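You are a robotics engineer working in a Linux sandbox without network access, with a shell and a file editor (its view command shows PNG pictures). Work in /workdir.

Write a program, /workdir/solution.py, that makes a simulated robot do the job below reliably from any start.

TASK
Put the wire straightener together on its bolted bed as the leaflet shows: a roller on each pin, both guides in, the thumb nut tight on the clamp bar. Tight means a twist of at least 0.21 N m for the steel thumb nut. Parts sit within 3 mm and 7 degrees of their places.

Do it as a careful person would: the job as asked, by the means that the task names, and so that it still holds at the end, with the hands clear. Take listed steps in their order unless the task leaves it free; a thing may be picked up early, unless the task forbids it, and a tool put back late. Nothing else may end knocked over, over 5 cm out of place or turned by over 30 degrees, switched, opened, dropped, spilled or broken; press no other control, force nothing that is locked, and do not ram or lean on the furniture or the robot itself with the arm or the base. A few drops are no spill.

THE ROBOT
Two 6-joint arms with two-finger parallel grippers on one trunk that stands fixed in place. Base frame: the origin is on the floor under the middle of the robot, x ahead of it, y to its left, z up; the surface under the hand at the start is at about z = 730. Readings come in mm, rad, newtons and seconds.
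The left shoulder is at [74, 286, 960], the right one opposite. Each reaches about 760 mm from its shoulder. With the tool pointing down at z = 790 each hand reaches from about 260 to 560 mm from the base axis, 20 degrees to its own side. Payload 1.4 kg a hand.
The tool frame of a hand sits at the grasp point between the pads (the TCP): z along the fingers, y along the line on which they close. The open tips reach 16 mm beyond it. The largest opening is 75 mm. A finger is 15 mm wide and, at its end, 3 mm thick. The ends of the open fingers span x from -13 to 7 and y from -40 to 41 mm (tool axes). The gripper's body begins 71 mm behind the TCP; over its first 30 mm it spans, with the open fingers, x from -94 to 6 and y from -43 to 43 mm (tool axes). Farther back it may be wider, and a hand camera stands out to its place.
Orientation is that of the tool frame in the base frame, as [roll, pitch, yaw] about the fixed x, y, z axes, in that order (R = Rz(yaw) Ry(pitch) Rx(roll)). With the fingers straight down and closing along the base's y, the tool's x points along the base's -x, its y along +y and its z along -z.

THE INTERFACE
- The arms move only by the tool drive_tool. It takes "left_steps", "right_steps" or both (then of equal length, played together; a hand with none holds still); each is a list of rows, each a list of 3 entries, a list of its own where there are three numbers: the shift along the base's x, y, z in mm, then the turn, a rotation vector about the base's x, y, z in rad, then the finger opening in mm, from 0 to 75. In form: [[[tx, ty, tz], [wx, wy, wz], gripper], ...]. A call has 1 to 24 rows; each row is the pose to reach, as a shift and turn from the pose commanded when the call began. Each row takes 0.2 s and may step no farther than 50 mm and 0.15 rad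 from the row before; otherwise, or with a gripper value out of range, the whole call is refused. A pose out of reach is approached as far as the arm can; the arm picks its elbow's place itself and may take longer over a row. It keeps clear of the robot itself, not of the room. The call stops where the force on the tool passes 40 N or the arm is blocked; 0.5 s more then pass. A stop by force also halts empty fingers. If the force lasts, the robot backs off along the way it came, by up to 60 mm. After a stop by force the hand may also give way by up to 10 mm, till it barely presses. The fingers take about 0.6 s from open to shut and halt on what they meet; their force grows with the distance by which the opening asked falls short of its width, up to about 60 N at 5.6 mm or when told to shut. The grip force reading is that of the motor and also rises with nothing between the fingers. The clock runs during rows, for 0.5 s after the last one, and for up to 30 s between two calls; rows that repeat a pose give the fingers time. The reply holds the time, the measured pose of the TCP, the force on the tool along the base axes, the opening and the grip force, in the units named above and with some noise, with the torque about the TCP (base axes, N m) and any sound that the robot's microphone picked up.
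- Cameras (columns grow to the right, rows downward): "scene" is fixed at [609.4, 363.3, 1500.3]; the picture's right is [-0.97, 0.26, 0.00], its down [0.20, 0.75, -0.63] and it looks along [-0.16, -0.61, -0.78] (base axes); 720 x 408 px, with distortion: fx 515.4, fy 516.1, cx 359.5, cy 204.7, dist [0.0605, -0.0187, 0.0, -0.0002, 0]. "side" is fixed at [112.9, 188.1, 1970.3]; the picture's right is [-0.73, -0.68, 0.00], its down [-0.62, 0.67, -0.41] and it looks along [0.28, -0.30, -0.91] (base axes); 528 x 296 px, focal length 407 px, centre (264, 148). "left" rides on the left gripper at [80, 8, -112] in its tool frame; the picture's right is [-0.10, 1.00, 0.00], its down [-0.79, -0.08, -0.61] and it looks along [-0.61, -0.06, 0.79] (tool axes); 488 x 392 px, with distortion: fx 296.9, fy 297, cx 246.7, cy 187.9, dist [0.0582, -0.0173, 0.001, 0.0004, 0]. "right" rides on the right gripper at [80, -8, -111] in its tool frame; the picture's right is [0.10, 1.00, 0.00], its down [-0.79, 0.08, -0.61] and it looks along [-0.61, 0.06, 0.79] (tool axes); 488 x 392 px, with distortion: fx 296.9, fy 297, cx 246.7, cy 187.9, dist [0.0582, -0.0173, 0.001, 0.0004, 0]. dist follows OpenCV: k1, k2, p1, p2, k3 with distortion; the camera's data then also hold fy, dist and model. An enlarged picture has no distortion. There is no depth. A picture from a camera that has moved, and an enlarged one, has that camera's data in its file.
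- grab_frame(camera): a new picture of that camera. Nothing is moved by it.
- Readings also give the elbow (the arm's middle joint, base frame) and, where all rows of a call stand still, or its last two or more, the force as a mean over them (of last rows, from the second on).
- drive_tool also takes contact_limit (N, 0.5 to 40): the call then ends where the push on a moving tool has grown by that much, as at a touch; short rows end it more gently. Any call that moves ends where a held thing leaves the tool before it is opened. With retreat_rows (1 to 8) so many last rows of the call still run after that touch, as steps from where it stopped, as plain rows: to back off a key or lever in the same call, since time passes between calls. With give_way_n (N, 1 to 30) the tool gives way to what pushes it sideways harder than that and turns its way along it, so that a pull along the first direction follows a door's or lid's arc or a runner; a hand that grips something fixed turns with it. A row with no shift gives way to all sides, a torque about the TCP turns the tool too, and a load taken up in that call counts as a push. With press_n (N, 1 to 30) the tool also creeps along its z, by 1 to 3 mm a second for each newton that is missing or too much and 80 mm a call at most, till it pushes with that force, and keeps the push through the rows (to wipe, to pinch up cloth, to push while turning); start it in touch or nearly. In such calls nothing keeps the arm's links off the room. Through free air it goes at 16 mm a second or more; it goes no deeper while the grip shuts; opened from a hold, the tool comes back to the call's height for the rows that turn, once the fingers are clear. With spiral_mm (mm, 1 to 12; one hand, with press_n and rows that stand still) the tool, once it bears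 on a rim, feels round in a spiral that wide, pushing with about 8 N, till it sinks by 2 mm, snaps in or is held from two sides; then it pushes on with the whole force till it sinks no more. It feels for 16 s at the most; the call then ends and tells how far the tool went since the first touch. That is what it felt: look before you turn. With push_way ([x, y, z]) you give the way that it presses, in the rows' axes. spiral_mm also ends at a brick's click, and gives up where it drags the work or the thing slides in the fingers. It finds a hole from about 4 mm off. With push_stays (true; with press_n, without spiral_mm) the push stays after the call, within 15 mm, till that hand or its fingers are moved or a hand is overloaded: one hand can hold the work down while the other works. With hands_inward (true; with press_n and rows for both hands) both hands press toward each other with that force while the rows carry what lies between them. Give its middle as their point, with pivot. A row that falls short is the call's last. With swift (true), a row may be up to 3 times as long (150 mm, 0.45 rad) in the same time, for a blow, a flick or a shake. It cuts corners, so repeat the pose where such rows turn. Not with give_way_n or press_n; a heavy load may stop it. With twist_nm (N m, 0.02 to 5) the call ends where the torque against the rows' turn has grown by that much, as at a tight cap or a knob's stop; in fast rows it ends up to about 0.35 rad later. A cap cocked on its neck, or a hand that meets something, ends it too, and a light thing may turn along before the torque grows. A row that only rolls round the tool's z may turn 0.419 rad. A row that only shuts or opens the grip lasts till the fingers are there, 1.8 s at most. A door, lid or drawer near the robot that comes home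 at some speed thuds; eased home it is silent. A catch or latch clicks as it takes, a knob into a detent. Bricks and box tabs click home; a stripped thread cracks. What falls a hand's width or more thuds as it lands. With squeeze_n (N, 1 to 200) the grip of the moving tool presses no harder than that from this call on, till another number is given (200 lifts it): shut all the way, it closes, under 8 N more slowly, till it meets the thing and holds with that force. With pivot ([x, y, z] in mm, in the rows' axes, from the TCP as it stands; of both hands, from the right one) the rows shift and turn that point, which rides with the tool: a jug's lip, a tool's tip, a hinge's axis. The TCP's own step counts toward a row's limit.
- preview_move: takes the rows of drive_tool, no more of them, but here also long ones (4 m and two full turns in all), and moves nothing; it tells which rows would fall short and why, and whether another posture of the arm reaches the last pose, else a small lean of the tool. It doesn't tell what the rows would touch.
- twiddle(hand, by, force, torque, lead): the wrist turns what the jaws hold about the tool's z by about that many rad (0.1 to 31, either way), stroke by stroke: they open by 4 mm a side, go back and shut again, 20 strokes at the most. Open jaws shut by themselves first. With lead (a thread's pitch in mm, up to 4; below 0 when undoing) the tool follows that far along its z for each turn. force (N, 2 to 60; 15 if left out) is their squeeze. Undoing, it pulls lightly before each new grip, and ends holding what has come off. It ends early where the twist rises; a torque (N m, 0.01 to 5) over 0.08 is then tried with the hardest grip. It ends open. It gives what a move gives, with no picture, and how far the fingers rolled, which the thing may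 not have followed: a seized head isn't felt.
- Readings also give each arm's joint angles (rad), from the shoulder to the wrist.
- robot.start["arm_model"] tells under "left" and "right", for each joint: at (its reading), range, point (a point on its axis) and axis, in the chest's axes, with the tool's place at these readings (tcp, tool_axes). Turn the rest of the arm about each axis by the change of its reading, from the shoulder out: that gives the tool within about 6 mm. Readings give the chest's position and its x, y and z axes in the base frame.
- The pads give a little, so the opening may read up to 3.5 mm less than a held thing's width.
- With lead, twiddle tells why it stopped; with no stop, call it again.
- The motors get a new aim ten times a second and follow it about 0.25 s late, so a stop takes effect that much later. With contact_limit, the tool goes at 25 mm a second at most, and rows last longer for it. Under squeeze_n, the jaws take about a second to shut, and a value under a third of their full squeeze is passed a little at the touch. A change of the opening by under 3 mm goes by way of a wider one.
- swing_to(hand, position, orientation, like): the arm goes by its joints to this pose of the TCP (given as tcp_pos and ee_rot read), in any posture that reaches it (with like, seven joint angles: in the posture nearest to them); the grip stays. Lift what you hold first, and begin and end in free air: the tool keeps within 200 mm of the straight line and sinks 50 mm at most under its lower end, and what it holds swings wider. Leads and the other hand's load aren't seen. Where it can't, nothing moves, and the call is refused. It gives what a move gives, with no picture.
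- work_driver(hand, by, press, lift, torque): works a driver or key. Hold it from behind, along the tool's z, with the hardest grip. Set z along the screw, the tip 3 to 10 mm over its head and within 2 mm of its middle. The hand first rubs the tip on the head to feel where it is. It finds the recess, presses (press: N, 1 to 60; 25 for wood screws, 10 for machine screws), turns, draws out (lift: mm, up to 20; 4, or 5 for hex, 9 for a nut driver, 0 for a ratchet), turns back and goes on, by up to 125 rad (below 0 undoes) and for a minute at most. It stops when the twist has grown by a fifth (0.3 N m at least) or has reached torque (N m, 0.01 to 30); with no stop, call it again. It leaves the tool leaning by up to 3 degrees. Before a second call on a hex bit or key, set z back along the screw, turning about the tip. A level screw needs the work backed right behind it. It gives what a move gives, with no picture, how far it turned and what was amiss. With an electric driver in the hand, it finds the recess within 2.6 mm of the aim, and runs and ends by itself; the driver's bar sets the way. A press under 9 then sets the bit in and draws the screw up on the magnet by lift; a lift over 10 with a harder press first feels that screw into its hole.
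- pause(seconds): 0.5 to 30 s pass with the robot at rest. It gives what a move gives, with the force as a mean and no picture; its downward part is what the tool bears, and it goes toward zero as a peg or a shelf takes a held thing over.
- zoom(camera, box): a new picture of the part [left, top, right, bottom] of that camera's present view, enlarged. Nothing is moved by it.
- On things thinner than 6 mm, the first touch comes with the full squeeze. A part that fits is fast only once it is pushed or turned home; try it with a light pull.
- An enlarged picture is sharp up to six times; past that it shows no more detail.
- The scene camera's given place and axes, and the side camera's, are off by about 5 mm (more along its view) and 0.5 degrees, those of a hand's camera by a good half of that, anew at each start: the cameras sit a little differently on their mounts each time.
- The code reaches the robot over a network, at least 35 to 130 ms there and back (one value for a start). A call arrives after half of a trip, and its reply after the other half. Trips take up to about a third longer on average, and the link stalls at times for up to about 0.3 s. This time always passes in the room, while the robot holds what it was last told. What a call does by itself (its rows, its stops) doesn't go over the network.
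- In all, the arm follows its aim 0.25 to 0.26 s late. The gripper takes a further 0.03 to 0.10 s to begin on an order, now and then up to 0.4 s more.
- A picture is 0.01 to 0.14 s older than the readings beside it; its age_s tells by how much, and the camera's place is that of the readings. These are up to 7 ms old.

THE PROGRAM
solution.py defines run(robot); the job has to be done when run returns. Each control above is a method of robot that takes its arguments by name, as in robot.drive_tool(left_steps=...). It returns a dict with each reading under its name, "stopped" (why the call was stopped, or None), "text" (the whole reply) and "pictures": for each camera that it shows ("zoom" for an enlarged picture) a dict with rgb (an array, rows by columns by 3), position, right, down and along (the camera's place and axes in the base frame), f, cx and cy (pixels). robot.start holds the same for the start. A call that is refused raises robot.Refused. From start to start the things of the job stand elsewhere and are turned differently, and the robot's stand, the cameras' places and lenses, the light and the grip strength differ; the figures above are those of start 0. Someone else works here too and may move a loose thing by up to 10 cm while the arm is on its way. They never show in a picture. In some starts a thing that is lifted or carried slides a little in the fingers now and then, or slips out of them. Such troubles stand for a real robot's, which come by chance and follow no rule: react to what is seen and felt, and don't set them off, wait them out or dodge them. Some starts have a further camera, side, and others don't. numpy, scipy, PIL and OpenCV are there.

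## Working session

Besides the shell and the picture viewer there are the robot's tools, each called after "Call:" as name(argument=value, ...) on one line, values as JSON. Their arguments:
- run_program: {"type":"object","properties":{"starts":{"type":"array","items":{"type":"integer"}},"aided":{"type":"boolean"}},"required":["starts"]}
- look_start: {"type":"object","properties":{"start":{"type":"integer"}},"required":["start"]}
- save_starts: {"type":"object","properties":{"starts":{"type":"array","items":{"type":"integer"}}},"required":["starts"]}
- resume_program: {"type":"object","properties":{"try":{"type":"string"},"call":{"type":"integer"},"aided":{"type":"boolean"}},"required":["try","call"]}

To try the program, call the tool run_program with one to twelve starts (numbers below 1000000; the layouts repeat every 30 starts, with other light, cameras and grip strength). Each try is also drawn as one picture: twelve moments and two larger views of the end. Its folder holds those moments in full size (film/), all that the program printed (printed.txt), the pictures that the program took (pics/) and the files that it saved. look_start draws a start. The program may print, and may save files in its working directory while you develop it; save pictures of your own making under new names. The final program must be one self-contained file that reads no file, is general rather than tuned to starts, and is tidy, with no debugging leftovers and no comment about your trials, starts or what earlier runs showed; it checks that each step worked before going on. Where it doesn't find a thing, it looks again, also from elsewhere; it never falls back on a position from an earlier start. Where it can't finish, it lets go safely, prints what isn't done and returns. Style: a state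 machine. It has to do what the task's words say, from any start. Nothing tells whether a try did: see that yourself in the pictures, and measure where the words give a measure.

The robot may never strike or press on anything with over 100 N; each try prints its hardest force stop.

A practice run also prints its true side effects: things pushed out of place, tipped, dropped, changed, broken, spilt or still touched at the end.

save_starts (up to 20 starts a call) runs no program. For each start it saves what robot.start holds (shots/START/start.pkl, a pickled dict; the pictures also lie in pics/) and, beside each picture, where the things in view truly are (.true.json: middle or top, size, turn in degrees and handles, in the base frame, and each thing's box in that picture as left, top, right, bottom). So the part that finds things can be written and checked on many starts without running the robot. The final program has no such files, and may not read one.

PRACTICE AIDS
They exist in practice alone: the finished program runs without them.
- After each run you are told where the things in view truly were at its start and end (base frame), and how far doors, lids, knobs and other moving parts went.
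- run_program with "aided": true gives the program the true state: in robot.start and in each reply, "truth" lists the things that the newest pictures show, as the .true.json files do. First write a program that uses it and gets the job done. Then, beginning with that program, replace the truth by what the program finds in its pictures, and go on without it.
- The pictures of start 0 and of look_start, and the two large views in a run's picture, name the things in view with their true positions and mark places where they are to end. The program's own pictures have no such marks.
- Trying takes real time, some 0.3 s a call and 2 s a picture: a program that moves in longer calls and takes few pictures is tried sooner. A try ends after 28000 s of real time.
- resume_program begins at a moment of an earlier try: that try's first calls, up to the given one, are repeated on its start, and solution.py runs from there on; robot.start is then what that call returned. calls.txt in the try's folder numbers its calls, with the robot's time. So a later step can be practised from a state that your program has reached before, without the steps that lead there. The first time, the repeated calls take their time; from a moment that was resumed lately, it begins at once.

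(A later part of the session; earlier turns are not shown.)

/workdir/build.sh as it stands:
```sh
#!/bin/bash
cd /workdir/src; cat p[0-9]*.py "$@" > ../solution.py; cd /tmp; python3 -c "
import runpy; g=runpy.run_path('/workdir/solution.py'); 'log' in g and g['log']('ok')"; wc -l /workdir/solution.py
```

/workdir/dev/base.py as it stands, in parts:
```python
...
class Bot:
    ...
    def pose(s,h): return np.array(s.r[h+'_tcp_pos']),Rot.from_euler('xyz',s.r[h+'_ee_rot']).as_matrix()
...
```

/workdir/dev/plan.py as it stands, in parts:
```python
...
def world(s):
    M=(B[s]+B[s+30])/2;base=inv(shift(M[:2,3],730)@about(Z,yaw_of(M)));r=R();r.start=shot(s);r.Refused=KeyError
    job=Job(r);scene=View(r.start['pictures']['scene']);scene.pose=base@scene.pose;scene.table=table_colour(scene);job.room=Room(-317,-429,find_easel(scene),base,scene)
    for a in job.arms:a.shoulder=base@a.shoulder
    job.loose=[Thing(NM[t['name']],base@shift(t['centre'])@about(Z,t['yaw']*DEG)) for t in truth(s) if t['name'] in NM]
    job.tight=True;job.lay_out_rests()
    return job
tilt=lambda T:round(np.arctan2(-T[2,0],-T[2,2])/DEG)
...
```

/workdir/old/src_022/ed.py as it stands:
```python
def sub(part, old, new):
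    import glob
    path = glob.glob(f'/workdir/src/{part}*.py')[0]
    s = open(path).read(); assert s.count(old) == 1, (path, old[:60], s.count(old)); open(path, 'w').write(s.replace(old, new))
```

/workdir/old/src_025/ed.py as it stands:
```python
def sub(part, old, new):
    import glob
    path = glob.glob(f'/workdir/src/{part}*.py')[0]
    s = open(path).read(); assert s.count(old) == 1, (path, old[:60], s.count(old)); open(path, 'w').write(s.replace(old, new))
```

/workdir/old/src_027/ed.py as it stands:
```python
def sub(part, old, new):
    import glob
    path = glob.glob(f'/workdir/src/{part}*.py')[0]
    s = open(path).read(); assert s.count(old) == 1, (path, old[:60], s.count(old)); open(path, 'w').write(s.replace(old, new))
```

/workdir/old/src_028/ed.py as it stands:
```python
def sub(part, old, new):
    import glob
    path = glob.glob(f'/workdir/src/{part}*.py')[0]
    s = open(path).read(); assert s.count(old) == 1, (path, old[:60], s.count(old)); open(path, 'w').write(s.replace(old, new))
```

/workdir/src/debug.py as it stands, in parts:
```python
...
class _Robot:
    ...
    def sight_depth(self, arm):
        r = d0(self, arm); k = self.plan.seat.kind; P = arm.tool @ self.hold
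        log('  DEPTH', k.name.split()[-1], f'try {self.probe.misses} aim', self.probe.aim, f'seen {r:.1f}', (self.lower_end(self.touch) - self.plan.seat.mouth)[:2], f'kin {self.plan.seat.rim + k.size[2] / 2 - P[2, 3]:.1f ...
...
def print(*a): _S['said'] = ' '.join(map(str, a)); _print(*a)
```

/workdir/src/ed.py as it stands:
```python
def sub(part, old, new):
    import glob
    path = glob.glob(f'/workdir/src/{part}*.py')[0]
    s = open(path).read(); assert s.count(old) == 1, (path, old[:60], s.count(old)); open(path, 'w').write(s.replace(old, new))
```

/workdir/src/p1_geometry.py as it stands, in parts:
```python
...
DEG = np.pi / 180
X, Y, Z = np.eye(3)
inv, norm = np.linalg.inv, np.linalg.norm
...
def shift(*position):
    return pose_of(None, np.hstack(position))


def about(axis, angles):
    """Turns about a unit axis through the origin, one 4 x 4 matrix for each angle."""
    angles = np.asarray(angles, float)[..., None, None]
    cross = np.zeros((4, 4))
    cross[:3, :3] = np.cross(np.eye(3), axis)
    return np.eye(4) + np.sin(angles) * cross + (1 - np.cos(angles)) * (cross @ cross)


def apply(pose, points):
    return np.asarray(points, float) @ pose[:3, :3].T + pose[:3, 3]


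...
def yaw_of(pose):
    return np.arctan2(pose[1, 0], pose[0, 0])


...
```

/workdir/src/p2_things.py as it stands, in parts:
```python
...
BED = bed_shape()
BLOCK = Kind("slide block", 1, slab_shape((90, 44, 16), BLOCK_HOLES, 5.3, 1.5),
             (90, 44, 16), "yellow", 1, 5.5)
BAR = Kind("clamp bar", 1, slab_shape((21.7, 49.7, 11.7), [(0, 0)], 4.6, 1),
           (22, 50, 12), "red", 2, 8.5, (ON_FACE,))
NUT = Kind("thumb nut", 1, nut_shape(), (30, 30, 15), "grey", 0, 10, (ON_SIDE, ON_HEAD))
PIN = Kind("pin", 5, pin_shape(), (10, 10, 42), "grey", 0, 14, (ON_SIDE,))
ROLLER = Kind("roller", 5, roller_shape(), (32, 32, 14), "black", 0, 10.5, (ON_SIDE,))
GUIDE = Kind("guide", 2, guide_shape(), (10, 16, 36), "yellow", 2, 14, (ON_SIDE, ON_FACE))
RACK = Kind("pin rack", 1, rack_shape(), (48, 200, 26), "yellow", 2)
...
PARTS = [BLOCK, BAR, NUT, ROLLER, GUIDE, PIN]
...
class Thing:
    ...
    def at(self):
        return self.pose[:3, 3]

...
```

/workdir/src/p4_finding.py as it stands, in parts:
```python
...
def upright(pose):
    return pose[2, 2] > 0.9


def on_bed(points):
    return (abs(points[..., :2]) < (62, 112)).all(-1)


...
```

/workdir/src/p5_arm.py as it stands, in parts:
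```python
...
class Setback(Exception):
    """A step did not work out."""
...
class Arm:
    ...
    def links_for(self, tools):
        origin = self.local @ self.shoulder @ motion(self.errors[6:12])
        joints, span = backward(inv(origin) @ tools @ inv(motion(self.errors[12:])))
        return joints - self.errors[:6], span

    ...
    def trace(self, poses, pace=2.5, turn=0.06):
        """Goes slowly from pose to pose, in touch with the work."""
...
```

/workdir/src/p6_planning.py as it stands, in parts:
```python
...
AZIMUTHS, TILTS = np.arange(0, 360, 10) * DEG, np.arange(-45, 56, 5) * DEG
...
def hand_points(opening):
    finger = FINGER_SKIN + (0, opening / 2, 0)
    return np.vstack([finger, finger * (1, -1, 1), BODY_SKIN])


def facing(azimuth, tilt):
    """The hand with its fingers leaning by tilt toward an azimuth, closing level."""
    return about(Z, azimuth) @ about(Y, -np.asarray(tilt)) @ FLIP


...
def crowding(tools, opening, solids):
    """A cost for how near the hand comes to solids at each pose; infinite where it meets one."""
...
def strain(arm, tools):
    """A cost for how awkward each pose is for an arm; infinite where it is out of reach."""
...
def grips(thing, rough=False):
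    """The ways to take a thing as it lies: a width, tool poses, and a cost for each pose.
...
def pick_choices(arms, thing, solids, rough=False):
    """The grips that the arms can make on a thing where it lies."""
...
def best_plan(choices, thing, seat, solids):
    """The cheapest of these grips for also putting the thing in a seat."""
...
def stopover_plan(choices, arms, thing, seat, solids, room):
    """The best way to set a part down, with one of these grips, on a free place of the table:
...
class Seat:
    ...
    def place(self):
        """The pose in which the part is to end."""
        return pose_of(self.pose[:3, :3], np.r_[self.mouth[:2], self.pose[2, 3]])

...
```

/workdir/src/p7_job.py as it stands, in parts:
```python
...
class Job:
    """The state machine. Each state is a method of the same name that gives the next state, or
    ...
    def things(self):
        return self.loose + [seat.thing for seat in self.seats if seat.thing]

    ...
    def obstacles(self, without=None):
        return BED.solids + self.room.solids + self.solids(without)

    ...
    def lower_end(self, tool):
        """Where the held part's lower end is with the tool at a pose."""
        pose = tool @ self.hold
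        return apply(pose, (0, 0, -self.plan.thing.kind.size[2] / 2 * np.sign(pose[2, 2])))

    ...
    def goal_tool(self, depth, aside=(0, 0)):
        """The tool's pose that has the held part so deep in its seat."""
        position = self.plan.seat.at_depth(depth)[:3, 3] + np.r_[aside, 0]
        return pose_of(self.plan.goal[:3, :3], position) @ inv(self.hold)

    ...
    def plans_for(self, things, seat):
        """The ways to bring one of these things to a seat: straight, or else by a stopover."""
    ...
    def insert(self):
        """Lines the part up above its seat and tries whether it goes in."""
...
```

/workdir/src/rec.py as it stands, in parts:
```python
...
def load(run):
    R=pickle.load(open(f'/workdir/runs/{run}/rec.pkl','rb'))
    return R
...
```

```bash
cd /workdir; cat > /tmp/t.py <<'E'
import sys;sys.path.insert(0,'/workdir/src')
from lib import *
M=pickle.load(open('/workdir/runs/028_start6/moves.pkl','rb'))
for m in M:
    if 64<=m['n']<=122:
        print(m['n'],int(m['free']),len(m['targets']),'want',(m['targets'][-1]-m['links'])/DEG,'miss',(m['end_links']-m['targets'][-1])/DEG,'aim-end',(m['aims'][-1]-m['end'])/DEG)
E
python3 /tmp/t.py
```

```text
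66 1 4 want [ 0.09  2.66  2.6  -5.97  3.05 -0.03] miss [ 0.07  0.1  -0.45  0.63 -1.78 -0.09] aim-end [ 0.13  0.53 -0.81 -1.75  3.   -0.11]
68 1 3 want [ 0.02 -0.39  2.1  -2.2   1.76  0.21] miss [-0.02  0.23 -0.79  0.77 -0.66 -0.21] aim-end [ 0.13 -0.06 -0.21 -2.27  2.9   0.6 ]
69 1 3 want [ 0.02  0.23  1.04 -1.48  0.65  0.21] miss [ 0.09  0.1   0.2  -0.57 -0.38  0.17] aim-end [-0.03  0.36 -0.81 -1.3   2.95  0.32]
70 0 5 want [-0.09  0.93  0.2  -0.85  0.38 -0.17] miss [-0.03 -0.37 -0.2  -0.19  1.34  0.07] aim-end [-0.01  0.79 -0.5  -1.43  1.39 -0.46]
72 1 4 want [ 0.11 -2.01 -0.14  2.76 -1.51  0.08] miss [ 0.04  0.67 -0.67 -0.13  0.6  -0.09] aim-end [ 0.08 -0.66 -0.39 -0.49  1.37  0.5 ]
74 1 1 want [ 0.   -1.15  1.75 -0.65 -0.7   0.01] miss [-0.    1.1  -2.07  1.14  0.5  -0.19] aim-end [ 0.05 -1.39  1.67 -2.7   1.21  0.28]
76 1 2 want [-0.1  -1.29  3.11 -1.88 -0.56 -0.09] miss [-0.02  0.12  0.07  0.21  0.34  0.08] aim-end [-0.03 -0.89  0.27 -2.26  1.15 -0.34]
77 1 2 want [ 0.02  0.34  0.18 -0.91 -0.34 -0.08] miss [-0.02 -0.44  1.37 -1.04  0.2   0.24] aim-end [ 0.05  0.01 -1.06 -1.11  1.13 -0.52]
78 0 5 want [ 0.02  1.46 -0.98 -0.38 -0.2  -0.23] miss [-0.01  0.55 -2.37  1.36  0.07 -0.16] aim-end [-0.01 -0.79  1.76 -3.08  1.18 -0.24]
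80 1 4 want [ 0.01 -2.93  1.99  1.24 -0.2   0.3 ] miss [-0.01 -0.03 -0.57  0.54  0.02  0.03] aim-end [ 0.05 -0.61  0.31 -1.26  1.23  0.38]
82 1 1 want [ 0.12 -0.15  1.1  -1.32 -0.2   0.13] miss [ 0.11 -0.19  0.04  0.05  0.16 -0.13] aim-end [ 0.03 -0.44 -0.05 -2.01  1.08  0.52]
84 1 3 want [-0.18 -0.4   2.24 -1.75 -0.06  0.15] miss [-0.04 -0.05  0.57 -0.48  0.02 -0.08] aim-end [-0.03 -0.5  -0.6  -1.5   1.25  0.53]
85 1 2 want [ 0.04  0.51 -0.33 -0.23 -0.02  0.08] miss [-0.01 -0.34  0.38 -0.13 -0.04 -0.08] aim-end [-0.05  0.21 -1.01 -1.64  1.49  0.56]
86 0 5 want [ 0.01  1.37  0.01 -1.29  0.04  0.08] miss [-0.01 -0.37 -0.15 -0.49  0.35  0.14] aim-end [ 0.14  0.38 -0.44 -1.23  1.38  0.38]
88 1 4 want [ 0.   -2.1   0.03  2.88 -0.39  0.02] miss [-0.    0.95 -1.14  0.92 -0.05 -0.08] aim-end [ 0.01 -1.34  0.6  -1.64  1.22  0.28]
90 1 1 want [ 0.    0.14 -0.96  0.24  0.17  0.17] miss [-0.    0.03 -0.74  0.22 -0.14 -0.11] aim-end [-0.04 -0.44  0.46 -1.34  2.1   0.66]
92 1 5 want [-0.06 -1.2   4.37 -2.6   0.2   0.14] miss [ 0.03 -0.    0.5  -0.29 -0.19 -0.13] aim-end [-0.03 -0.82 -0.12 -1.93  2.2   0.73]
93 1 2 want [-0.03  0.47 -0.27 -0.42  0.18  0.13] miss [ 0.03 -0.32  0.02  0.03 -0.24 -0.04] aim-end [-0.15 -0.1  -0.23 -2.11  2.35  0.7 ]
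94 0 5 want [-0.03  1.36  0.36 -1.46  0.24  0.04] miss [ 0.03 -0.77  0.06  0.53  0.4   0.65] aim-end [ 0.02  0.48  0.07 -2.62  1.8  -0.15]
96 1 3 want [ 0.03 -1.54 -0.59  2.29 -0.48 -0.63] miss [-0.03 -0.25  0.81 -1.09  0.25  0.64] aim-end [-0.01 -0.44 -1.03  0.    1.19 -0.76]
98 1 1 want [ 0.1   1.49 -3.19  2.11 -0.35 -0.28] miss [ 0.2  -0.28 -0.03  0.16 -0.08  0.06] aim-end [-0.1   0.1  -0.54 -0.78  1.42 -0.46]
100 1 4 want [-0.23 -0.26  2.11 -1.61 -0.01 -0.36] miss [-0.22  0.15 -1.16  0.52  0.01 -0.38] aim-end [ 0.07 -0.6   0.96 -2.21  1.7  -0.05]
101 1 5 want [ 0.22  0.31  1.41 -1.23 -0.01  0.39] miss [-0.03 -0.08  0.63 -0.53 -0.05  0.28] aim-end [ 0.13 -0.03 -0.31 -1.39  1.77  0.26]
102 0 5 want [ 0.03  1.11 -0.24 -0.89  0.05 -0.28] miss [ 0.01 -0.3  -0.25 -1.    1.07 -0.3 ] aim-end [ 0.06  0.22 -0.07 -0.7   0.96 -0.08]
104 1 4 want [-0.01 -2.05 -0.17  3.79 -1.13  0.28] miss [ 0.01  0.34 -0.24  0.38  0.31 -0.19] aim-end [ 0.02 -0.82 -0.07 -1.07  1.08  0.61]
106 1 1 want [-0.05  0.46 -1.21  0.3  -0.14  0.09] miss [ 0.05 -0.75  1.07 -0.29  0.04 -0.07] aim-end [-0.01  0.51 -1.27 -0.58  1.21  0.57]
108 1 3 want [-0.14 -0.59  2.52 -1.93 -0.13  0.06] miss [-0.02  0.22  0.06 -0.31  0.09 -0.01] aim-end [-0.04 -0.54 -0.36 -1.44  1.14  0.44]
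109 1 2 want [ 0.02  0.24  0.18 -0.4  -0.09  0.01] miss [ 0.01 -0.27  0.45 -0.39 -0.24  0.03] aim-end [-0.14  0.25 -0.77 -1.22  1.43  0.18]
110 0 5 want [-0.01  1.3  -0.06 -1.03  0.24 -0.02] miss [ 0.01  0.24 -1.78  0.84  0.16 -0.05] aim-end [ 0.03 -0.15  0.97 -2.3   1.89  0.06]
112 1 4 want [-0.01 -2.69  1.51  1.8  -0.25  0.09] miss [ 0.01  0.29  0.16 -0.07  0.13  0.18] aim-end [ 0.02 -0.6  -0.67 -0.39  1.16  0.35]
114 1 1 want [ 0.14  0.23 -1.07 -0.13 -0.33  0.2 ] miss [ 0.07 -0.05 -0.69  0.33  0.14 -0.08] aim-end [ 0.02  0.01 -0.25 -1.76  1.09  0.53]
116 1 5 want [-0.03 -1.61  5.14 -3.44 -0.14  0.29] miss [ 0.03  0.66 -0.84  0.88 -0.13 -0.29] aim-end [-0.09 -1.08  0.55 -2.44  1.31  0.77]
117 1 1 want [-0.03 -0.19  1.07 -1.58  0.13  0.29] miss [ 0.03  0.04  0.    0.17 -0.05  0.08] aim-end [-0.1  -0.78  0.12 -2.16  2.05  0.55]
118 0 5 want [-0.02  1.01  0.36 -1.58  0.05 -0.07] miss [ 0.02 -0.8   0.12  0.58  0.48  0.19] aim-end [-0.07  0.44  0.   -2.65  1.41 -0.36]
120 1 3 want [-0.03 -1.83  0.05  1.68 -0.58 -0.05] miss [-0.09 -0.09  0.53 -0.46  0.19  0.16] aim-end [ 0.03 -0.67 -0.49 -0.61  1.08 -0.22]
122 1 1 want [ 0.12  1.72 -3.68  2.03 -0.16 -0.03] miss [ 0.   -0.44  0.21  0.06 -0.06  0.04] aim-end [ 0.08  0.12 -0.68 -0.93  1.24 -0.04]
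```

```bash
cd /workdir; grep ERRORS runs/028_start9/log.txt; awk '$1>=524 && $1<=532' runs/028_start9/log.txt | cut -c1-200; cat > /tmp/t.py <<'E'
import sys;sys.path.insert(0,'/workdir/dev')
from plan import *
job=world(9);a=job.arms[0]
print(a.shoulder[:3,3],job.arms[1].shoulder[:3,3])
r=[t for t in job.loose if t.kind is ROLLER and t.at[0]>50][0]
job.loose=[t for t in job.loose if t is r or t.kind in (GUIDE,RACK)]
for d in (0,5,10,15):
  r.pose=shift(55+d*.9,-316-d*.4,7)
  w,tools,c=next(grips(r));st=strain(a,tools);sp=a.links_for(tools)[1]
  print(d)
  for i in np.argsort(sp)[:14]:
    print('  az',round(yaw_of(tools[i])/DEG),'lean',round(np.arccos(-tools[i][2,2])/DEG),'span %.0f'%sp[i],'strain %.1f'%st[i],'table %.1f'%crowding(tools[i:i+1],40,[])[0],'all %.1f'%crowding(tools[i:i+1],40,job.obstacles(r))[0])
  if d==0:continue
  break
for s in range(20):
  job=world(s);print(s,sorted([(round(min(norm(t.at[:2]-a.shoulder[:2,3]) for a in job.arms)),t.kind.name.split()[-1]) for t in job.loose])[-2:],end=';')
E
python3 /tmp/t.py
```

```text
  25   50.4   ERRORS left [-0.1 -0.3  0.  -0.5 -0.5  2.1] [ 2.3  3.5 -0.1]
  25   50.4   ERRORS right [-0.4  0.5  0.1 -0.7  0.3  2.8] [-2.8  0.9 -0.2]
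 524  895.7   BOTH roller z 7 axis z 1.00 x 0 -> 0.77 (65.8 -315.1 8.1 yaw -0 lean 0.1)
 524  895.7   BOTH roller z 16 axis z 0.00 x 0 -> 0.13 (56.3 -315.5 15.8 yaw -114 lean 90.0)
 524  895.7   CONFIRMED rol 66,-315,8 0.77;truth [  60.3 -311.2    7. ] yaw -167 tilt 0
 524  895.7 CHOOSE cpu 101
 524  895.7   PLAN roller left cost 11.4 width 32 pick (61.9 -310.5 20.8 yaw 130 lean 45.0) place (-37.6 57.9 59.7 yaw 100 lean 44.9) seat
 524  895.7 APPROACH cpu 101
 525  899.2   travel l (19.9 -260.4 86.2 yaw 130 lean 45.0) miss [2.1 2.3 -3.6 | 0.5 0.1 0.4] F [ 5.1 -1.6 -0.9] gap 39.4
 526  899.2   locate roller pic 527 score 0.74 [-1.5 -0.1 3.0 | -0.1 -0.0 0.1] (64.2 -315.2 11.1 yaw 0 lean 0.1)
 526  899.2    truth [  60.3 -311.2    7. ] yaw -167 tilt 0
 526  899.2 GRASP cpu 101
 527  902.0   glide l (60.4 -310.6 40.3 yaw 130 lean 45.1) miss [0.8 -1.3 3.4 | -0.6 -0.4 -0.3] F [-6.6  2.6  1.2] gap 39.4
 528  902.0   locate roller pic 529 score 0.69 [-0.2 1.7 -1.3 | -0.1 0.0 -0.8] (64.0 -313.5 9.7 yaw -1 lean 0.2)
 529  903.6   glide l (60.0 -308.8 34.9 yaw 129 lean 45.3) miss [-1.0 1.5 -2.4 | 0.3 0.4 0.2] F [1.8 0.1 0.7] gap 39.4
 530  904.9   glide l (60.0 -308.8 34.9 yaw 129 lean 45.3) miss [-0.1 0.7 -0.2 | 0.2 0.1 0.1] F [-3.3  1.2 -0.3] gap 39.4
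 531  906.5   glide l (60.1 -308.8 22.4 yaw 129 lean 45.3) miss [-0.2 0.0 -0.2 | 0.1 0.1 0.0] F [-2.1 -0.7  2.1] gap 39.4
 532  907.8   fingers 0 -> 31.0 50.6 N, hand moved [0.6 -1.1 0.1 | -0.4 -0.3 -0.1]
[-219.45  288.83  230.  ] [-647.69 -131.42  230.  ]
0
  az -70 lean 45 span 441 strain inf table inf all inf
  az -60 lean 45 span 442 strain inf table inf all inf
  az -80 lean 45 span 448 strain inf table inf all inf
  az -50 lean 45 span 449 strain inf table inf all inf
  az -70 lean 40 span 452 strain inf table inf all inf
  az -60 lean 40 span 452 strain inf table inf all inf
  az -80 lean 40 span 458 strain inf table inf all inf
  az -50 lean 40 span 460 strain inf table inf all inf
  az -90 lean 45 span 462 strain inf table inf all inf
  az -40 lean 45 span 464 strain inf table inf all inf
  az -70 lean 35 span 465 strain inf table 0.4 all 1.9
  az -60 lean 35 span 465 strain inf table 0.4 all 3.5
  az 110 lean 55 span 467 strain 2.4 table inf all inf
  az 120 lean 55 span 467 strain 2.4 table inf all inf
5
  az -70 lean 45 span 445 strain inf table inf all inf
  az -60 lean 45 span 445 strain inf table inf all inf
  az -80 lean 45 span 452 strain inf table inf all inf
  az -50 lean 45 span 453 strain inf table inf all inf
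  az -70 lean 40 span 456 strain inf table inf all inf
  az -60 lean 40 span 456 strain inf table inf all inf
  az -80 lean 40 span 462 strain inf table inf all inf
  az -50 lean 40 span 463 strain inf table inf all inf
  az -90 lean 45 span 466 strain inf table inf all inf
  az -40 lean 45 span 467 strain inf table inf all inf
  az -70 lean 35 span 469 strain inf table 0.4 all 2.0
  az -60 lean 35 span 469 strain inf table 0.4 all 2.6
  az 110 lean 55 span 471 strain 2.4 table inf all inf
  az 120 lean 55 span 471 strain 2.4 table inf all inf
0 [(546, 'bar'), (589, 'guide')];1 [(528, 'roller'), (584, 'bar')];2 [(493, 'pin'), (497, 'roller')];3 [(497, 'pin'), (540, 'guide')];4 [(500, 'guide'), (561, 'nut')];5 [(590, 'roller'), (696, 'bar')];6 [(654, 'roller'), (697, 'guide')];7 [(584, 'guide'), (614, 'block')];8 [(491, 'pin'), (526, 'pin')];9 [(649, 'roller'), (664, 'roller')];10 [(560, 'roller'), (566, 'roller')];11 [(495, 'roller'), (564, 'roller')];12 [(538, 'nut'), (583, 'roller')];13 [(542, 'pin'), (619, 'guide')];14 [(551, 'pin'), (668, 'guide')];15 [(534, 'guide'), (539, 'roller')];16 [(582, 'roller'), (683, 'guide')];17 [(570, 'roller'), (612, 'roller')];18 [(631, 'roller'), (674, 'roller')];19 [(498, 'roller'), (542, 'roller')];
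```

```bash
cd /workdir; cat > /tmp/t.py <<'E'
import sys;sys.path.insert(0,'/workdir/dev')
from plan import *
job=world(6);a=job.arms[0]
for k in (ROLLER,NUT,BAR,BLOCK,GUIDE):
  print(k.name)
  for yaw in ((0,) if not k.turns else (0,22,45,67,90)):
    last=None
    for d in range(600,780,4):
        t=Thing(k,shift(a.shoulder[:2,3]+(d,0),k.size[2]/2)@about(Z,yaw*DEG))
        ch=pick_choices([a],t,[],rough=True)
        if not ch:break
        c=min(ch,key=lambda c:c.costs.min());last=(d,tilt(t.pose@c.grips[c.costs.argmin()]),round(c.costs.min()))
    print('  ',yaw,last,end='')
  print()
t=Thing(ROLLER,shift(0,0,7));w,tools,c=next(grips(t))
for i in range(len(TILTS))[-4:]:
    P=apply(tools[i],hand_points(40));b=hand_points(40)[:,2]<-20;j=P[b,2].argmin();print(round(TILTS[i]/DEG),P[b][j],hand_points(40)[b][j],tools[i][:3,3])
E
python3 /tmp/t.py
```

```text
roller
   0 (692, 50, 8)
thumb nut
   0 (692, 50, 8)
clamp bar
   0 (692, 50, 8)   22 (680, 50, 8)   45 (648, 50, 8)   67 (688, 50, 7)   90 (704, 50, 10)
slide block
   0 (724, 55, 11)   22 (708, 55, 9)   45 (664, 55, 12)   67 None   90 None
guide
   0 (708, 55, 8)   22 (708, 55, 12)   45 (708, 55, 15)   67 (708, 55, 13)   90 (708, 55, 8)
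40 [-23.52  20.96  31.27] [  6.9   20.96 -20.25] [-5.22  0.   20.19]
45 [-25.21  20.96  29.13] [  6.9   20.96 -20.25] [-6.01  0.   19.69]
50 [-142.44    6.67   17.71] [  88.25    6.67 -103.06] [-6.76  0.   19.07]
55 [-166.47  -20.      3.97] [ 102.97  -20.   -122.02] [-7.45  0.   18.33]
```

```bash
cd /workdir; cat > /tmp/e4.py <<'E'
import sys;sys.path.insert(0,'/workdir/src')
from ed import sub
sub('p6','AZIMUTHS, TILTS = np.arange(0, 360, 10) * DEG, np.arange(-45, 56, 5) * DEG','AZIMUTHS, TILTS = np.arange(0, 360, 10) * DEG, np.r_[-45:51:5, 53, 56] * DEG')
sub('p6','''    Rough ways meet a slim thing askew, which does for taking it to a better place."""
    kind, pose, corners = thing.kind, thing.pose, thing.corners
    if kind.turns == 0 and abs(pose[2, 2]) > 0.9:
        ways = [(AZIMUTHS, 0)]
    else:
        skews = (0, -15, 15, -30, 30, 45) if rough and kind in (GUIDE, PIN) else (0,)
        ways = [(np.arctan2(axis[1], axis[0]) + (skew + np.array([-90, 90])) * DEG, abs(skew) / 6)
                for width, axis in zip(kind.size, pose[:3, :3].T) if width < 60 and abs(axis[2]) < 0.4
                for skew in skews]
    for azimuths, cost in ways:
        length, width, _ = np.ptp(corners @ about(Z, azimuths[0])[:3, :3], axis=0)
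        steps = 8 if length > 60 else 6 if length > 34 else 0 if upright(pose) else 2
        offsets = np.unique(np.arange(-2, 3) * steps)
        azimuth, tilt, offset = np.array(list(itertools.product(azimuths, TILTS, offsets))).T
        tools = facing(azimuth, tilt)
''','''    Rough ways meet a thing askew, which does for taking it to a better place."""
    kind, pose, corners = thing.kind, thing.pose, thing.corners
    if kind.turns == 0 and abs(pose[2, 2]) > 0.9:
        ways = [(AZIMUTHS, 0)]
    else:
        skews = np.array((0, -15, 15, -30, 30, 45) if rough and kind not in (ROLLER, NUT) else (0,))
        ways = [(np.arctan2(axis[1], axis[0]) + np.array([-90, 90]) * DEG, skew)
                for axis in pose[:3, :3].T if abs(axis[2]) < 0.4 for skew in skews * DEG]
    for azimuths, skew in ways:
        length, width, _ = np.ptp(corners @ about(Z, azimuths[0])[:3, :3], axis=0)
        width = min((width + 20 * abs(np.sin(skew))) / np.cos(skew),
                    np.ptp(corners @ about(Z, azimuths[0] + skew)[:3, 1]))
        if width > 65 or abs(skew) > 0 and width > 1.5 * length:
            continue
        steps = 8 if length > 60 else 6 if length > 34 else 0 if upright(pose) else 2
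        offsets = np.unique(np.arange(-2, 3) * steps)
        azimuth, tilt, offset = np.array(list(itertools.product(azimuths, TILTS, offsets))).T
        tools = facing(azimuth + skew, tilt)
''')
sub('p6',"yield width, tools, cost + (offset / 10) ** 2 + 15 * grazing","yield width, tools, abs(skew) / DEG / (6 if width < 20 else 2) + (offset / 10) ** 2 + 15 * grazing")
sub('p6',"if width > 65 or abs(skew) > 0 and width > 1.5 * length:","if width > (65 if length > 30 or skew == 0 else 25):")
sub('p6',"        if self.host:\n","        if self.host and self.host.thing:\n")
sub('p7','''    def solids(self, without=None):
        return [solid for thing in self.things if thing is not without for solid in thing.solids()]

    def obstacles(self, without=None):
        return BED.solids + self.room.solids + self.solids(without)
''','''    def free_seat(self, kind):
        return next(seat for seat in self.seats if seat.kind is kind and not seat.thing)

    def solids(self, *without):
        return [solid for thing in self.things if thing not in without for solid in thing.solids()]

    def obstacles(self, *without):
        return BED.solids + self.room.solids + self.solids(*without)
''')
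sub('p7',"        if kind is GUIDE or not upright(self.plan.thing.pose):\n","        if kind is GUIDE or self.plan.seat not in self.seats:\n")
sub('p7',"plan = stopover_plan(choices, self.arms, thing, self.next_seat, solids, self.room)","plan = stopover_plan(choices, self.arms, thing, self.free_seat(thing.kind), solids, self.room)")
sub('p7','''        in_the_way = [thing for thing in things if on_bed(thing.at)]
        plans = self.plans_for(in_the_way, seat) or self.plans_for(things, seat)
''','''        plans = (self.plans_for([thing for thing in things if on_bed(thing.at)], seat)
                 or self.plans_for(things, seat) or self.clearing_plans(things))
''')
sub('p7','''        pairs = [(thing, self.obstacles(thing)) for thing in things]
        plans = [best_plan(pick_choices([arm], thing, solids), thing, seat, solids)
                 for thing, solids in pairs if upright(thing.pose) for arm in self.arms]
        for thing, solids in pairs if not any(plan.arm for plan in plans) else ():
            choices = (pick_choices(self.arms, thing, solids, rough=upright(thing.pose))
                       or pick_choices(self.arms, thing, solids, rough=True))
            plans.append(stopover_plan(choices, self.arms, thing, seat, solids, self.room))
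        return [plan for plan in plans if plan.arm]
''','''        pairs = [(thing, self.obstacles(thing)) for thing in things]
        plans = [best_plan(pick_choices([arm], thing, solids), thing, seat, solids)
                 for thing, solids in pairs if upright(thing.pose) for arm in self.arms]
        return [plan for plan in plans if plan.arm] or self.stopovers_for(things)

    def stopovers_for(self, things):
        """The ways to set one of these things down on a better place."""
        plans = []
        for thing in things:
            solids, seat = self.obstacles(thing), self.free_seat(thing.kind)
            choices = (pick_choices(self.arms, thing, solids, rough=upright(thing.pose))
                       or pick_choices(self.arms, thing, solids, rough=True))
            plans.append(stopover_plan(choices, self.arms, thing, seat, solids, self.room))
        return [plan for plan in plans if plan.arm]

    def clearing_plans(self, things):
        """The ways to set aside a part that keeps the hands from one of these things."""
        others = [other for other in self.loose
                  if other.kind in PARTS and not other.top_unknown and other not in things]
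        for thing, radius in itertools.product(things, (60, 120, 200)):
            near = [other for other in others if norm(other.at - thing.at) < radius]
            if near and pick_choices(self.arms, thing, self.obstacles(thing, *near), rough=True):
                culprits = [other for other in near if pick_choices(
                    self.arms, thing, self.obstacles(thing, other), rough=True)]
                return self.stopovers_for(culprits or near)
        return []
''')
sub('p7','''        if depth > needed:
            return {BAR''','''        elif depth <= needed and seat.kind is BLOCK:
            depth = self.slide_across(arm, aim)
        if depth > needed:
            return {BAR''')
sub('p7','''    def lower(self):
''','''    def slide_across(self, arm, aim):
        """Slides the block over the rim on which it stands, toward its slot. Gives its depth then."""
        touch = self.touch
        off = (self.lower_end(touch) - self.plan.seat.mouth)[0]
        across = aim - X[:2] * (off + 2 * np.sign(off))
        arm.trace([self.goal_tool(7.5, aim), self.goal_tool(7.5, across)], 0.7)
        depth, self.touch = self.sight_depth(arm), touch
        return depth

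    def lower(self):
''')
E
python3 /tmp/e4.py; cat > /tmp/t.py <<'E'
import sys;sys.path.insert(0,'/workdir/dev')
from plan import *
job=world(6);a=job.arms[0]
for k in (ROLLER,BAR,BLOCK,GUIDE):
  print(k.name)
  for yaw in ((0,) if not k.turns else (0,22,45,67,80,90)):
    last=None
    for d in range(520,780,6):
        t=Thing(k,shift(a.shoulder[:2,3]+(d,0),k.size[2]/2)@about(Z,yaw*DEG))
        ch=pick_choices([a],t,[],rough=True)
        if not ch:break
        c=min(ch,key=lambda c:c.costs.min());last=(d,tilt(t.pose@c.grips[c.costs.argmin()]),round(c.costs.min()),round(c.width))
    print('  ',yaw,last,end='')
  print()
job=world(9)
r=[t for t in job.loose if t.kind is ROLLER and t.at[0]>50][0]
for seat in job.seats[:12]:
    t=next(t for t in job.loose if t.kind is seat.kind and t is not r);job.loose.remove(t);seat.thing=t;t.pose=seat.pose;seat.checked=True
for d in (10,20):
    r.pose=shift(55+d*.9,-316-d*.4,7);t0=time.time()
    print(job.plans_for([r],job.next_seat)!=[],[(p.thing.kind.name,p.thing.at,p.goal[:3,3]) for p in job.clearing_plans([r])],time.time()-t0)
E
python3 /tmp/t.py
```

```text
roller
   0 (700, 53, 7, 32)
clamp bar
   0 (700, 53, 7, 50)   22 (688, 53, 7, 50)   45 (706, 53, 29, 50)   67 (712, 53, 26, 37)   80 (712, 53, 17, 28)   90 (712, 53, 8, 22)
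slide block
   0 (724, 56, 9, 44)   22 (724, 56, 19, 51)   45 (712, 56, 24, 62)   67 (676, 56, 24, 62)   80 (646, 56, 28, 62)   90 (616, 56, 26, 62)
guide
   0 (712, 56, 9, 16)   22 (706, 56, 7, 18)   45 (712, 56, 17, 18)   67 (706, 56, 8, 13)   80 (712, 56, 13, 13)   90 (712, 56, 9, 10)
True [('guide', array([  32.17, -250.26,   18.  ]), array([-200.,  -60.,   18.]))] 0.8006150722503662
False [] 0.4385559558868408
```

```bash
cd /workdir; sed -i 's|abs(skew) / DEG / (6 if width < 20 else 2)|abs(skew) / DEG / (6 if width < 20 else 1)|' src/p6*.py; cat > src/x_skew.py <<'E'


_g0, _p0, _done = grips, Job.plans_for, set()
def grips(thing, rough=False):
    for w, t, c in _g0(thing, rough):
        if rough and thing.kind in (BLOCK, BAR) and thing.kind not in _done and not 29 < c.min() < 31: continue
        yield w, t, c
def _plans(self, things, seat):
    if things and seat.kind in (BLOCK, BAR) and seat.kind not in _done:
        r = self.stopovers_for(things); _done.add(seat.kind); return r
    if seat.kind is NUT: _S['t'] = 9999; raise Setback('enough')
    return _p0(self, things, seat)
Job.plans_for = _plans
E
./build.sh debug.py x_skew.py
```

```text
2570 /workdir/solution.py
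```

Call:
run_program(starts=[7,36], aided=true)

```text
start 7: the program ran to its end; ended at 260 s after 164 calls; force stops 0; side effects: none; picture: runs/029_start7/film.png
truly, at the start (base frame, mm): slide block middle [656.0, 154.0, 738.0], turned 175.0 degrees; axle pin middle [432.0, -192.0, 763.0], turned -100.0 degrees; grooved roller middle [437.0, -360.0, 737.0], turned 129.0 degrees; axle pin middle [469.0, -198.0, 763.0], turned -100.0 degrees; grooved roller middle [485.0, -286.0, 737.0], turned 108.0 degrees; axle pin middle [507.0, -205.0, 763.0], turned -100.0 degrees; grooved roller middle [325.0, -252.0, 737.0], turned -129.0 degrees; axle pin middle [544.0, -211.0, 763.0], turned -100.0 degrees; grooved roller middle [504.0, -380.0, 737.0], turned 144.0 degrees; axle pin middle [582.0, -217.0, 763.0], turned -100.0 degrees; grooved roller middle [578.0, -386.0, 737.0], turned -106.0 degrees; wire guide middle [492.0, 23.0, 748.0], turned 111.0 degrees; wire guide middle [643.0, -268.0, 748.0], turned -96.0 degrees; clamp bar middle [555.0, -328.0, 736.0], turned -86.0 degrees; steel thumb nut middle [376.0, 16.0, 737.0], turned 26.0 degrees; pin rack middle [507.0, -205.0, 743.0], turned -100.0 degrees
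truly, at the end (base frame, mm): slide block middle [573.0, -21.0, 748.0], turned -90.0 degrees; axle pin middle [432.0, -192.0, 763.0], turned -100.0 degrees; grooved roller middle [437.0, -360.0, 737.0], turned 129.0 degrees; axle pin middle [469.0, -198.0, 763.0], turned -100.0 degrees; grooved roller middle [485.0, -286.0, 737.0], turned 108.0 degrees; axle pin middle [507.0, -205.0, 763.0], turned -100.0 degrees; grooved roller middle [325.0, -252.0, 737.0], turned -129.0 degrees; axle pin middle [544.0, -211.0, 763.0], turned -100.0 degrees; grooved roller middle [504.0, -380.0, 737.0], turned 144.0 degrees; axle pin middle [582.0, -217.0, 763.0], turned -100.0 degrees; grooved roller middle [578.0, -386.0, 737.0], turned -106.0 degrees; wire guide middle [492.0, 23.0, 748.0], turned 111.0 degrees; wire guide middle [643.0, -268.0, 748.0], turned -96.0 degrees; clamp bar middle [608.0, -21.0, 762.0], turned -90.0 degrees; steel thumb nut middle [376.0, 16.0, 737.0], turned 26.0 degrees; brown reel box inner wall middle [318.0, 530.0, 731.0], turned to -0.0 degrees (shut 90.0, open 0.0)
truly, parts that move: brown reel box inner wall turns from 90 (shut) to 0 (open) degrees: -0 at the start, -0 to -0 on the way, -0 at the end; brown reel box right front ear turns from 90 (shut) to 0 (open) degrees: -0 at the start, -0 to -0 on the way, -0 at the end
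Setback in GRASP: the slide block is not where it was
Setback in CHOOSE: enough
time cap
Not done: a thumb nut is not in its place.
Not done: a pin is not in its place.
Not done: a pin is not in its place.
Not done: a pin is not in its place.
Not done: a pin is not in its place.
Not done: a pin is not in its place.
Not done: a roller is not in its place.
Not done: a roller is not in its place.
Not done: a roller is not in its place.
Not done: a roller is not in its place.
Not done: a roller is not in its place.
Not done: a guide is not in its place.
Not done: a guide is not in its place.
Not done: the thumb nut is not tight.

start 36: the program ran to its end; ended at 279 s after 171 calls; force stops 0; side effects: none; picture: runs/029_start36/film.png
truly, at the start (base frame, mm): slide block middle [645.0, 238.0, 738.0], turned -123.0 degrees; axle pin middle [434.0, -195.0, 763.0], turned -110.0 degrees; grooved roller middle [677.0, -251.0, 737.0], turned -66.0 degrees; axle pin middle [470.0, -209.0, 763.0], turned -110.0 degrees; grooved roller middle [684.0, -105.0, 737.0], turned 180.0 degrees; axle pin middle [506.0, -222.0, 763.0], turned -110.0 degrees; grooved roller middle [364.0, -250.0, 737.0], turned 56.0 degrees; axle pin middle [541.0, -235.0, 763.0], turned -110.0 degrees; grooved roller middle [508.0, -314.0, 737.0], turned 7.0 degrees; axle pin middle [577.0, -248.0, 763.0], turned -110.0 degrees; grooved roller middle [309.0, -366.0, 737.0], turned -101.0 degrees; wire guide middle [696.0, 14.0, 748.0], turned 78.0 degrees; wire guide middle [429.0, 6.0, 748.0], turned 118.0 degrees; clamp bar middle [351.0, 41.0, 736.0], turned 51.0 degrees; steel thumb nut middle [330.0, -128.0, 737.0], turned -146.0 degrees; pin rack middle [506.0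, -222.0, 743.0], turned -110.0 degrees
truly, at the end (base frame, mm): slide block middle [573.0, -20.0, 748.0], turned -90.0 degrees; axle pin middle [434.0, -195.0, 763.0], turned -110.0 degrees; grooved roller middle [677.0, -251.0, 737.0], turned -66.0 degrees; axle pin middle [470.0, -209.0, 763.0], turned -110.0 degrees; grooved roller middle [684.0, -105.0, 737.0], turned 180.0 degrees; axle pin middle [506.0, -222.0, 763.0], turned -110.0 degrees; grooved roller middle [364.0, -250.0, 737.0], turned 56.0 degrees; axle pin middle [541.0, -235.0, 763.0], turned -110.0 degrees; grooved roller middle [508.0, -314.0, 737.0], turned 7.0 degrees; axle pin middle [577.0, -248.0, 763.0], turned -110.0 degrees; grooved roller middle [309.0, -366.0, 737.0], turned -101.0 degrees; wire guide middle [696.0, 14.0, 748.0], turned 78.0 degrees; wire guide middle [429.0, 6.0, 748.0], turned 118.0 degrees; clamp bar middle [609.0, -20.0, 762.0], turned 90.0 degrees; steel thumb nut middle [330.0, -128.0, 737.0], turned -146.0 degrees; brown reel box inner wall middle [318.0, 530.0, 731.0], turned to -0.0 degrees (shut 90.0, open 0.0)
truly, parts that move: brown reel box inner wall turns from 90 (shut) to 0 (open) degrees: -0 at the start, -0 to -0 on the way, -0 at the end; brown reel box right front ear turns from 90 (shut) to 0 (open) degrees: -0 at the start, -0 to -0 on the way, -0 at the end
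Setback in CHOOSE: enough
time cap
Not done: a thumb nut is not in its place.
Not done: a pin is not in its place.
Not done: a pin is not in its place.
Not done: a pin is not in its place.
Not done: a pin is not in its place.
Not done: a pin is not in its place.
Not done: a roller is not in its place.
Not done: a roller is not in its place.
Not done: a roller is not in its place.
Not done: a roller is not in its place.
Not done: a roller is not in its place.
Not done: a guide is not in its place.
Not done: a guide is not in its place.
Not done: the thumb nut is not tight.
```

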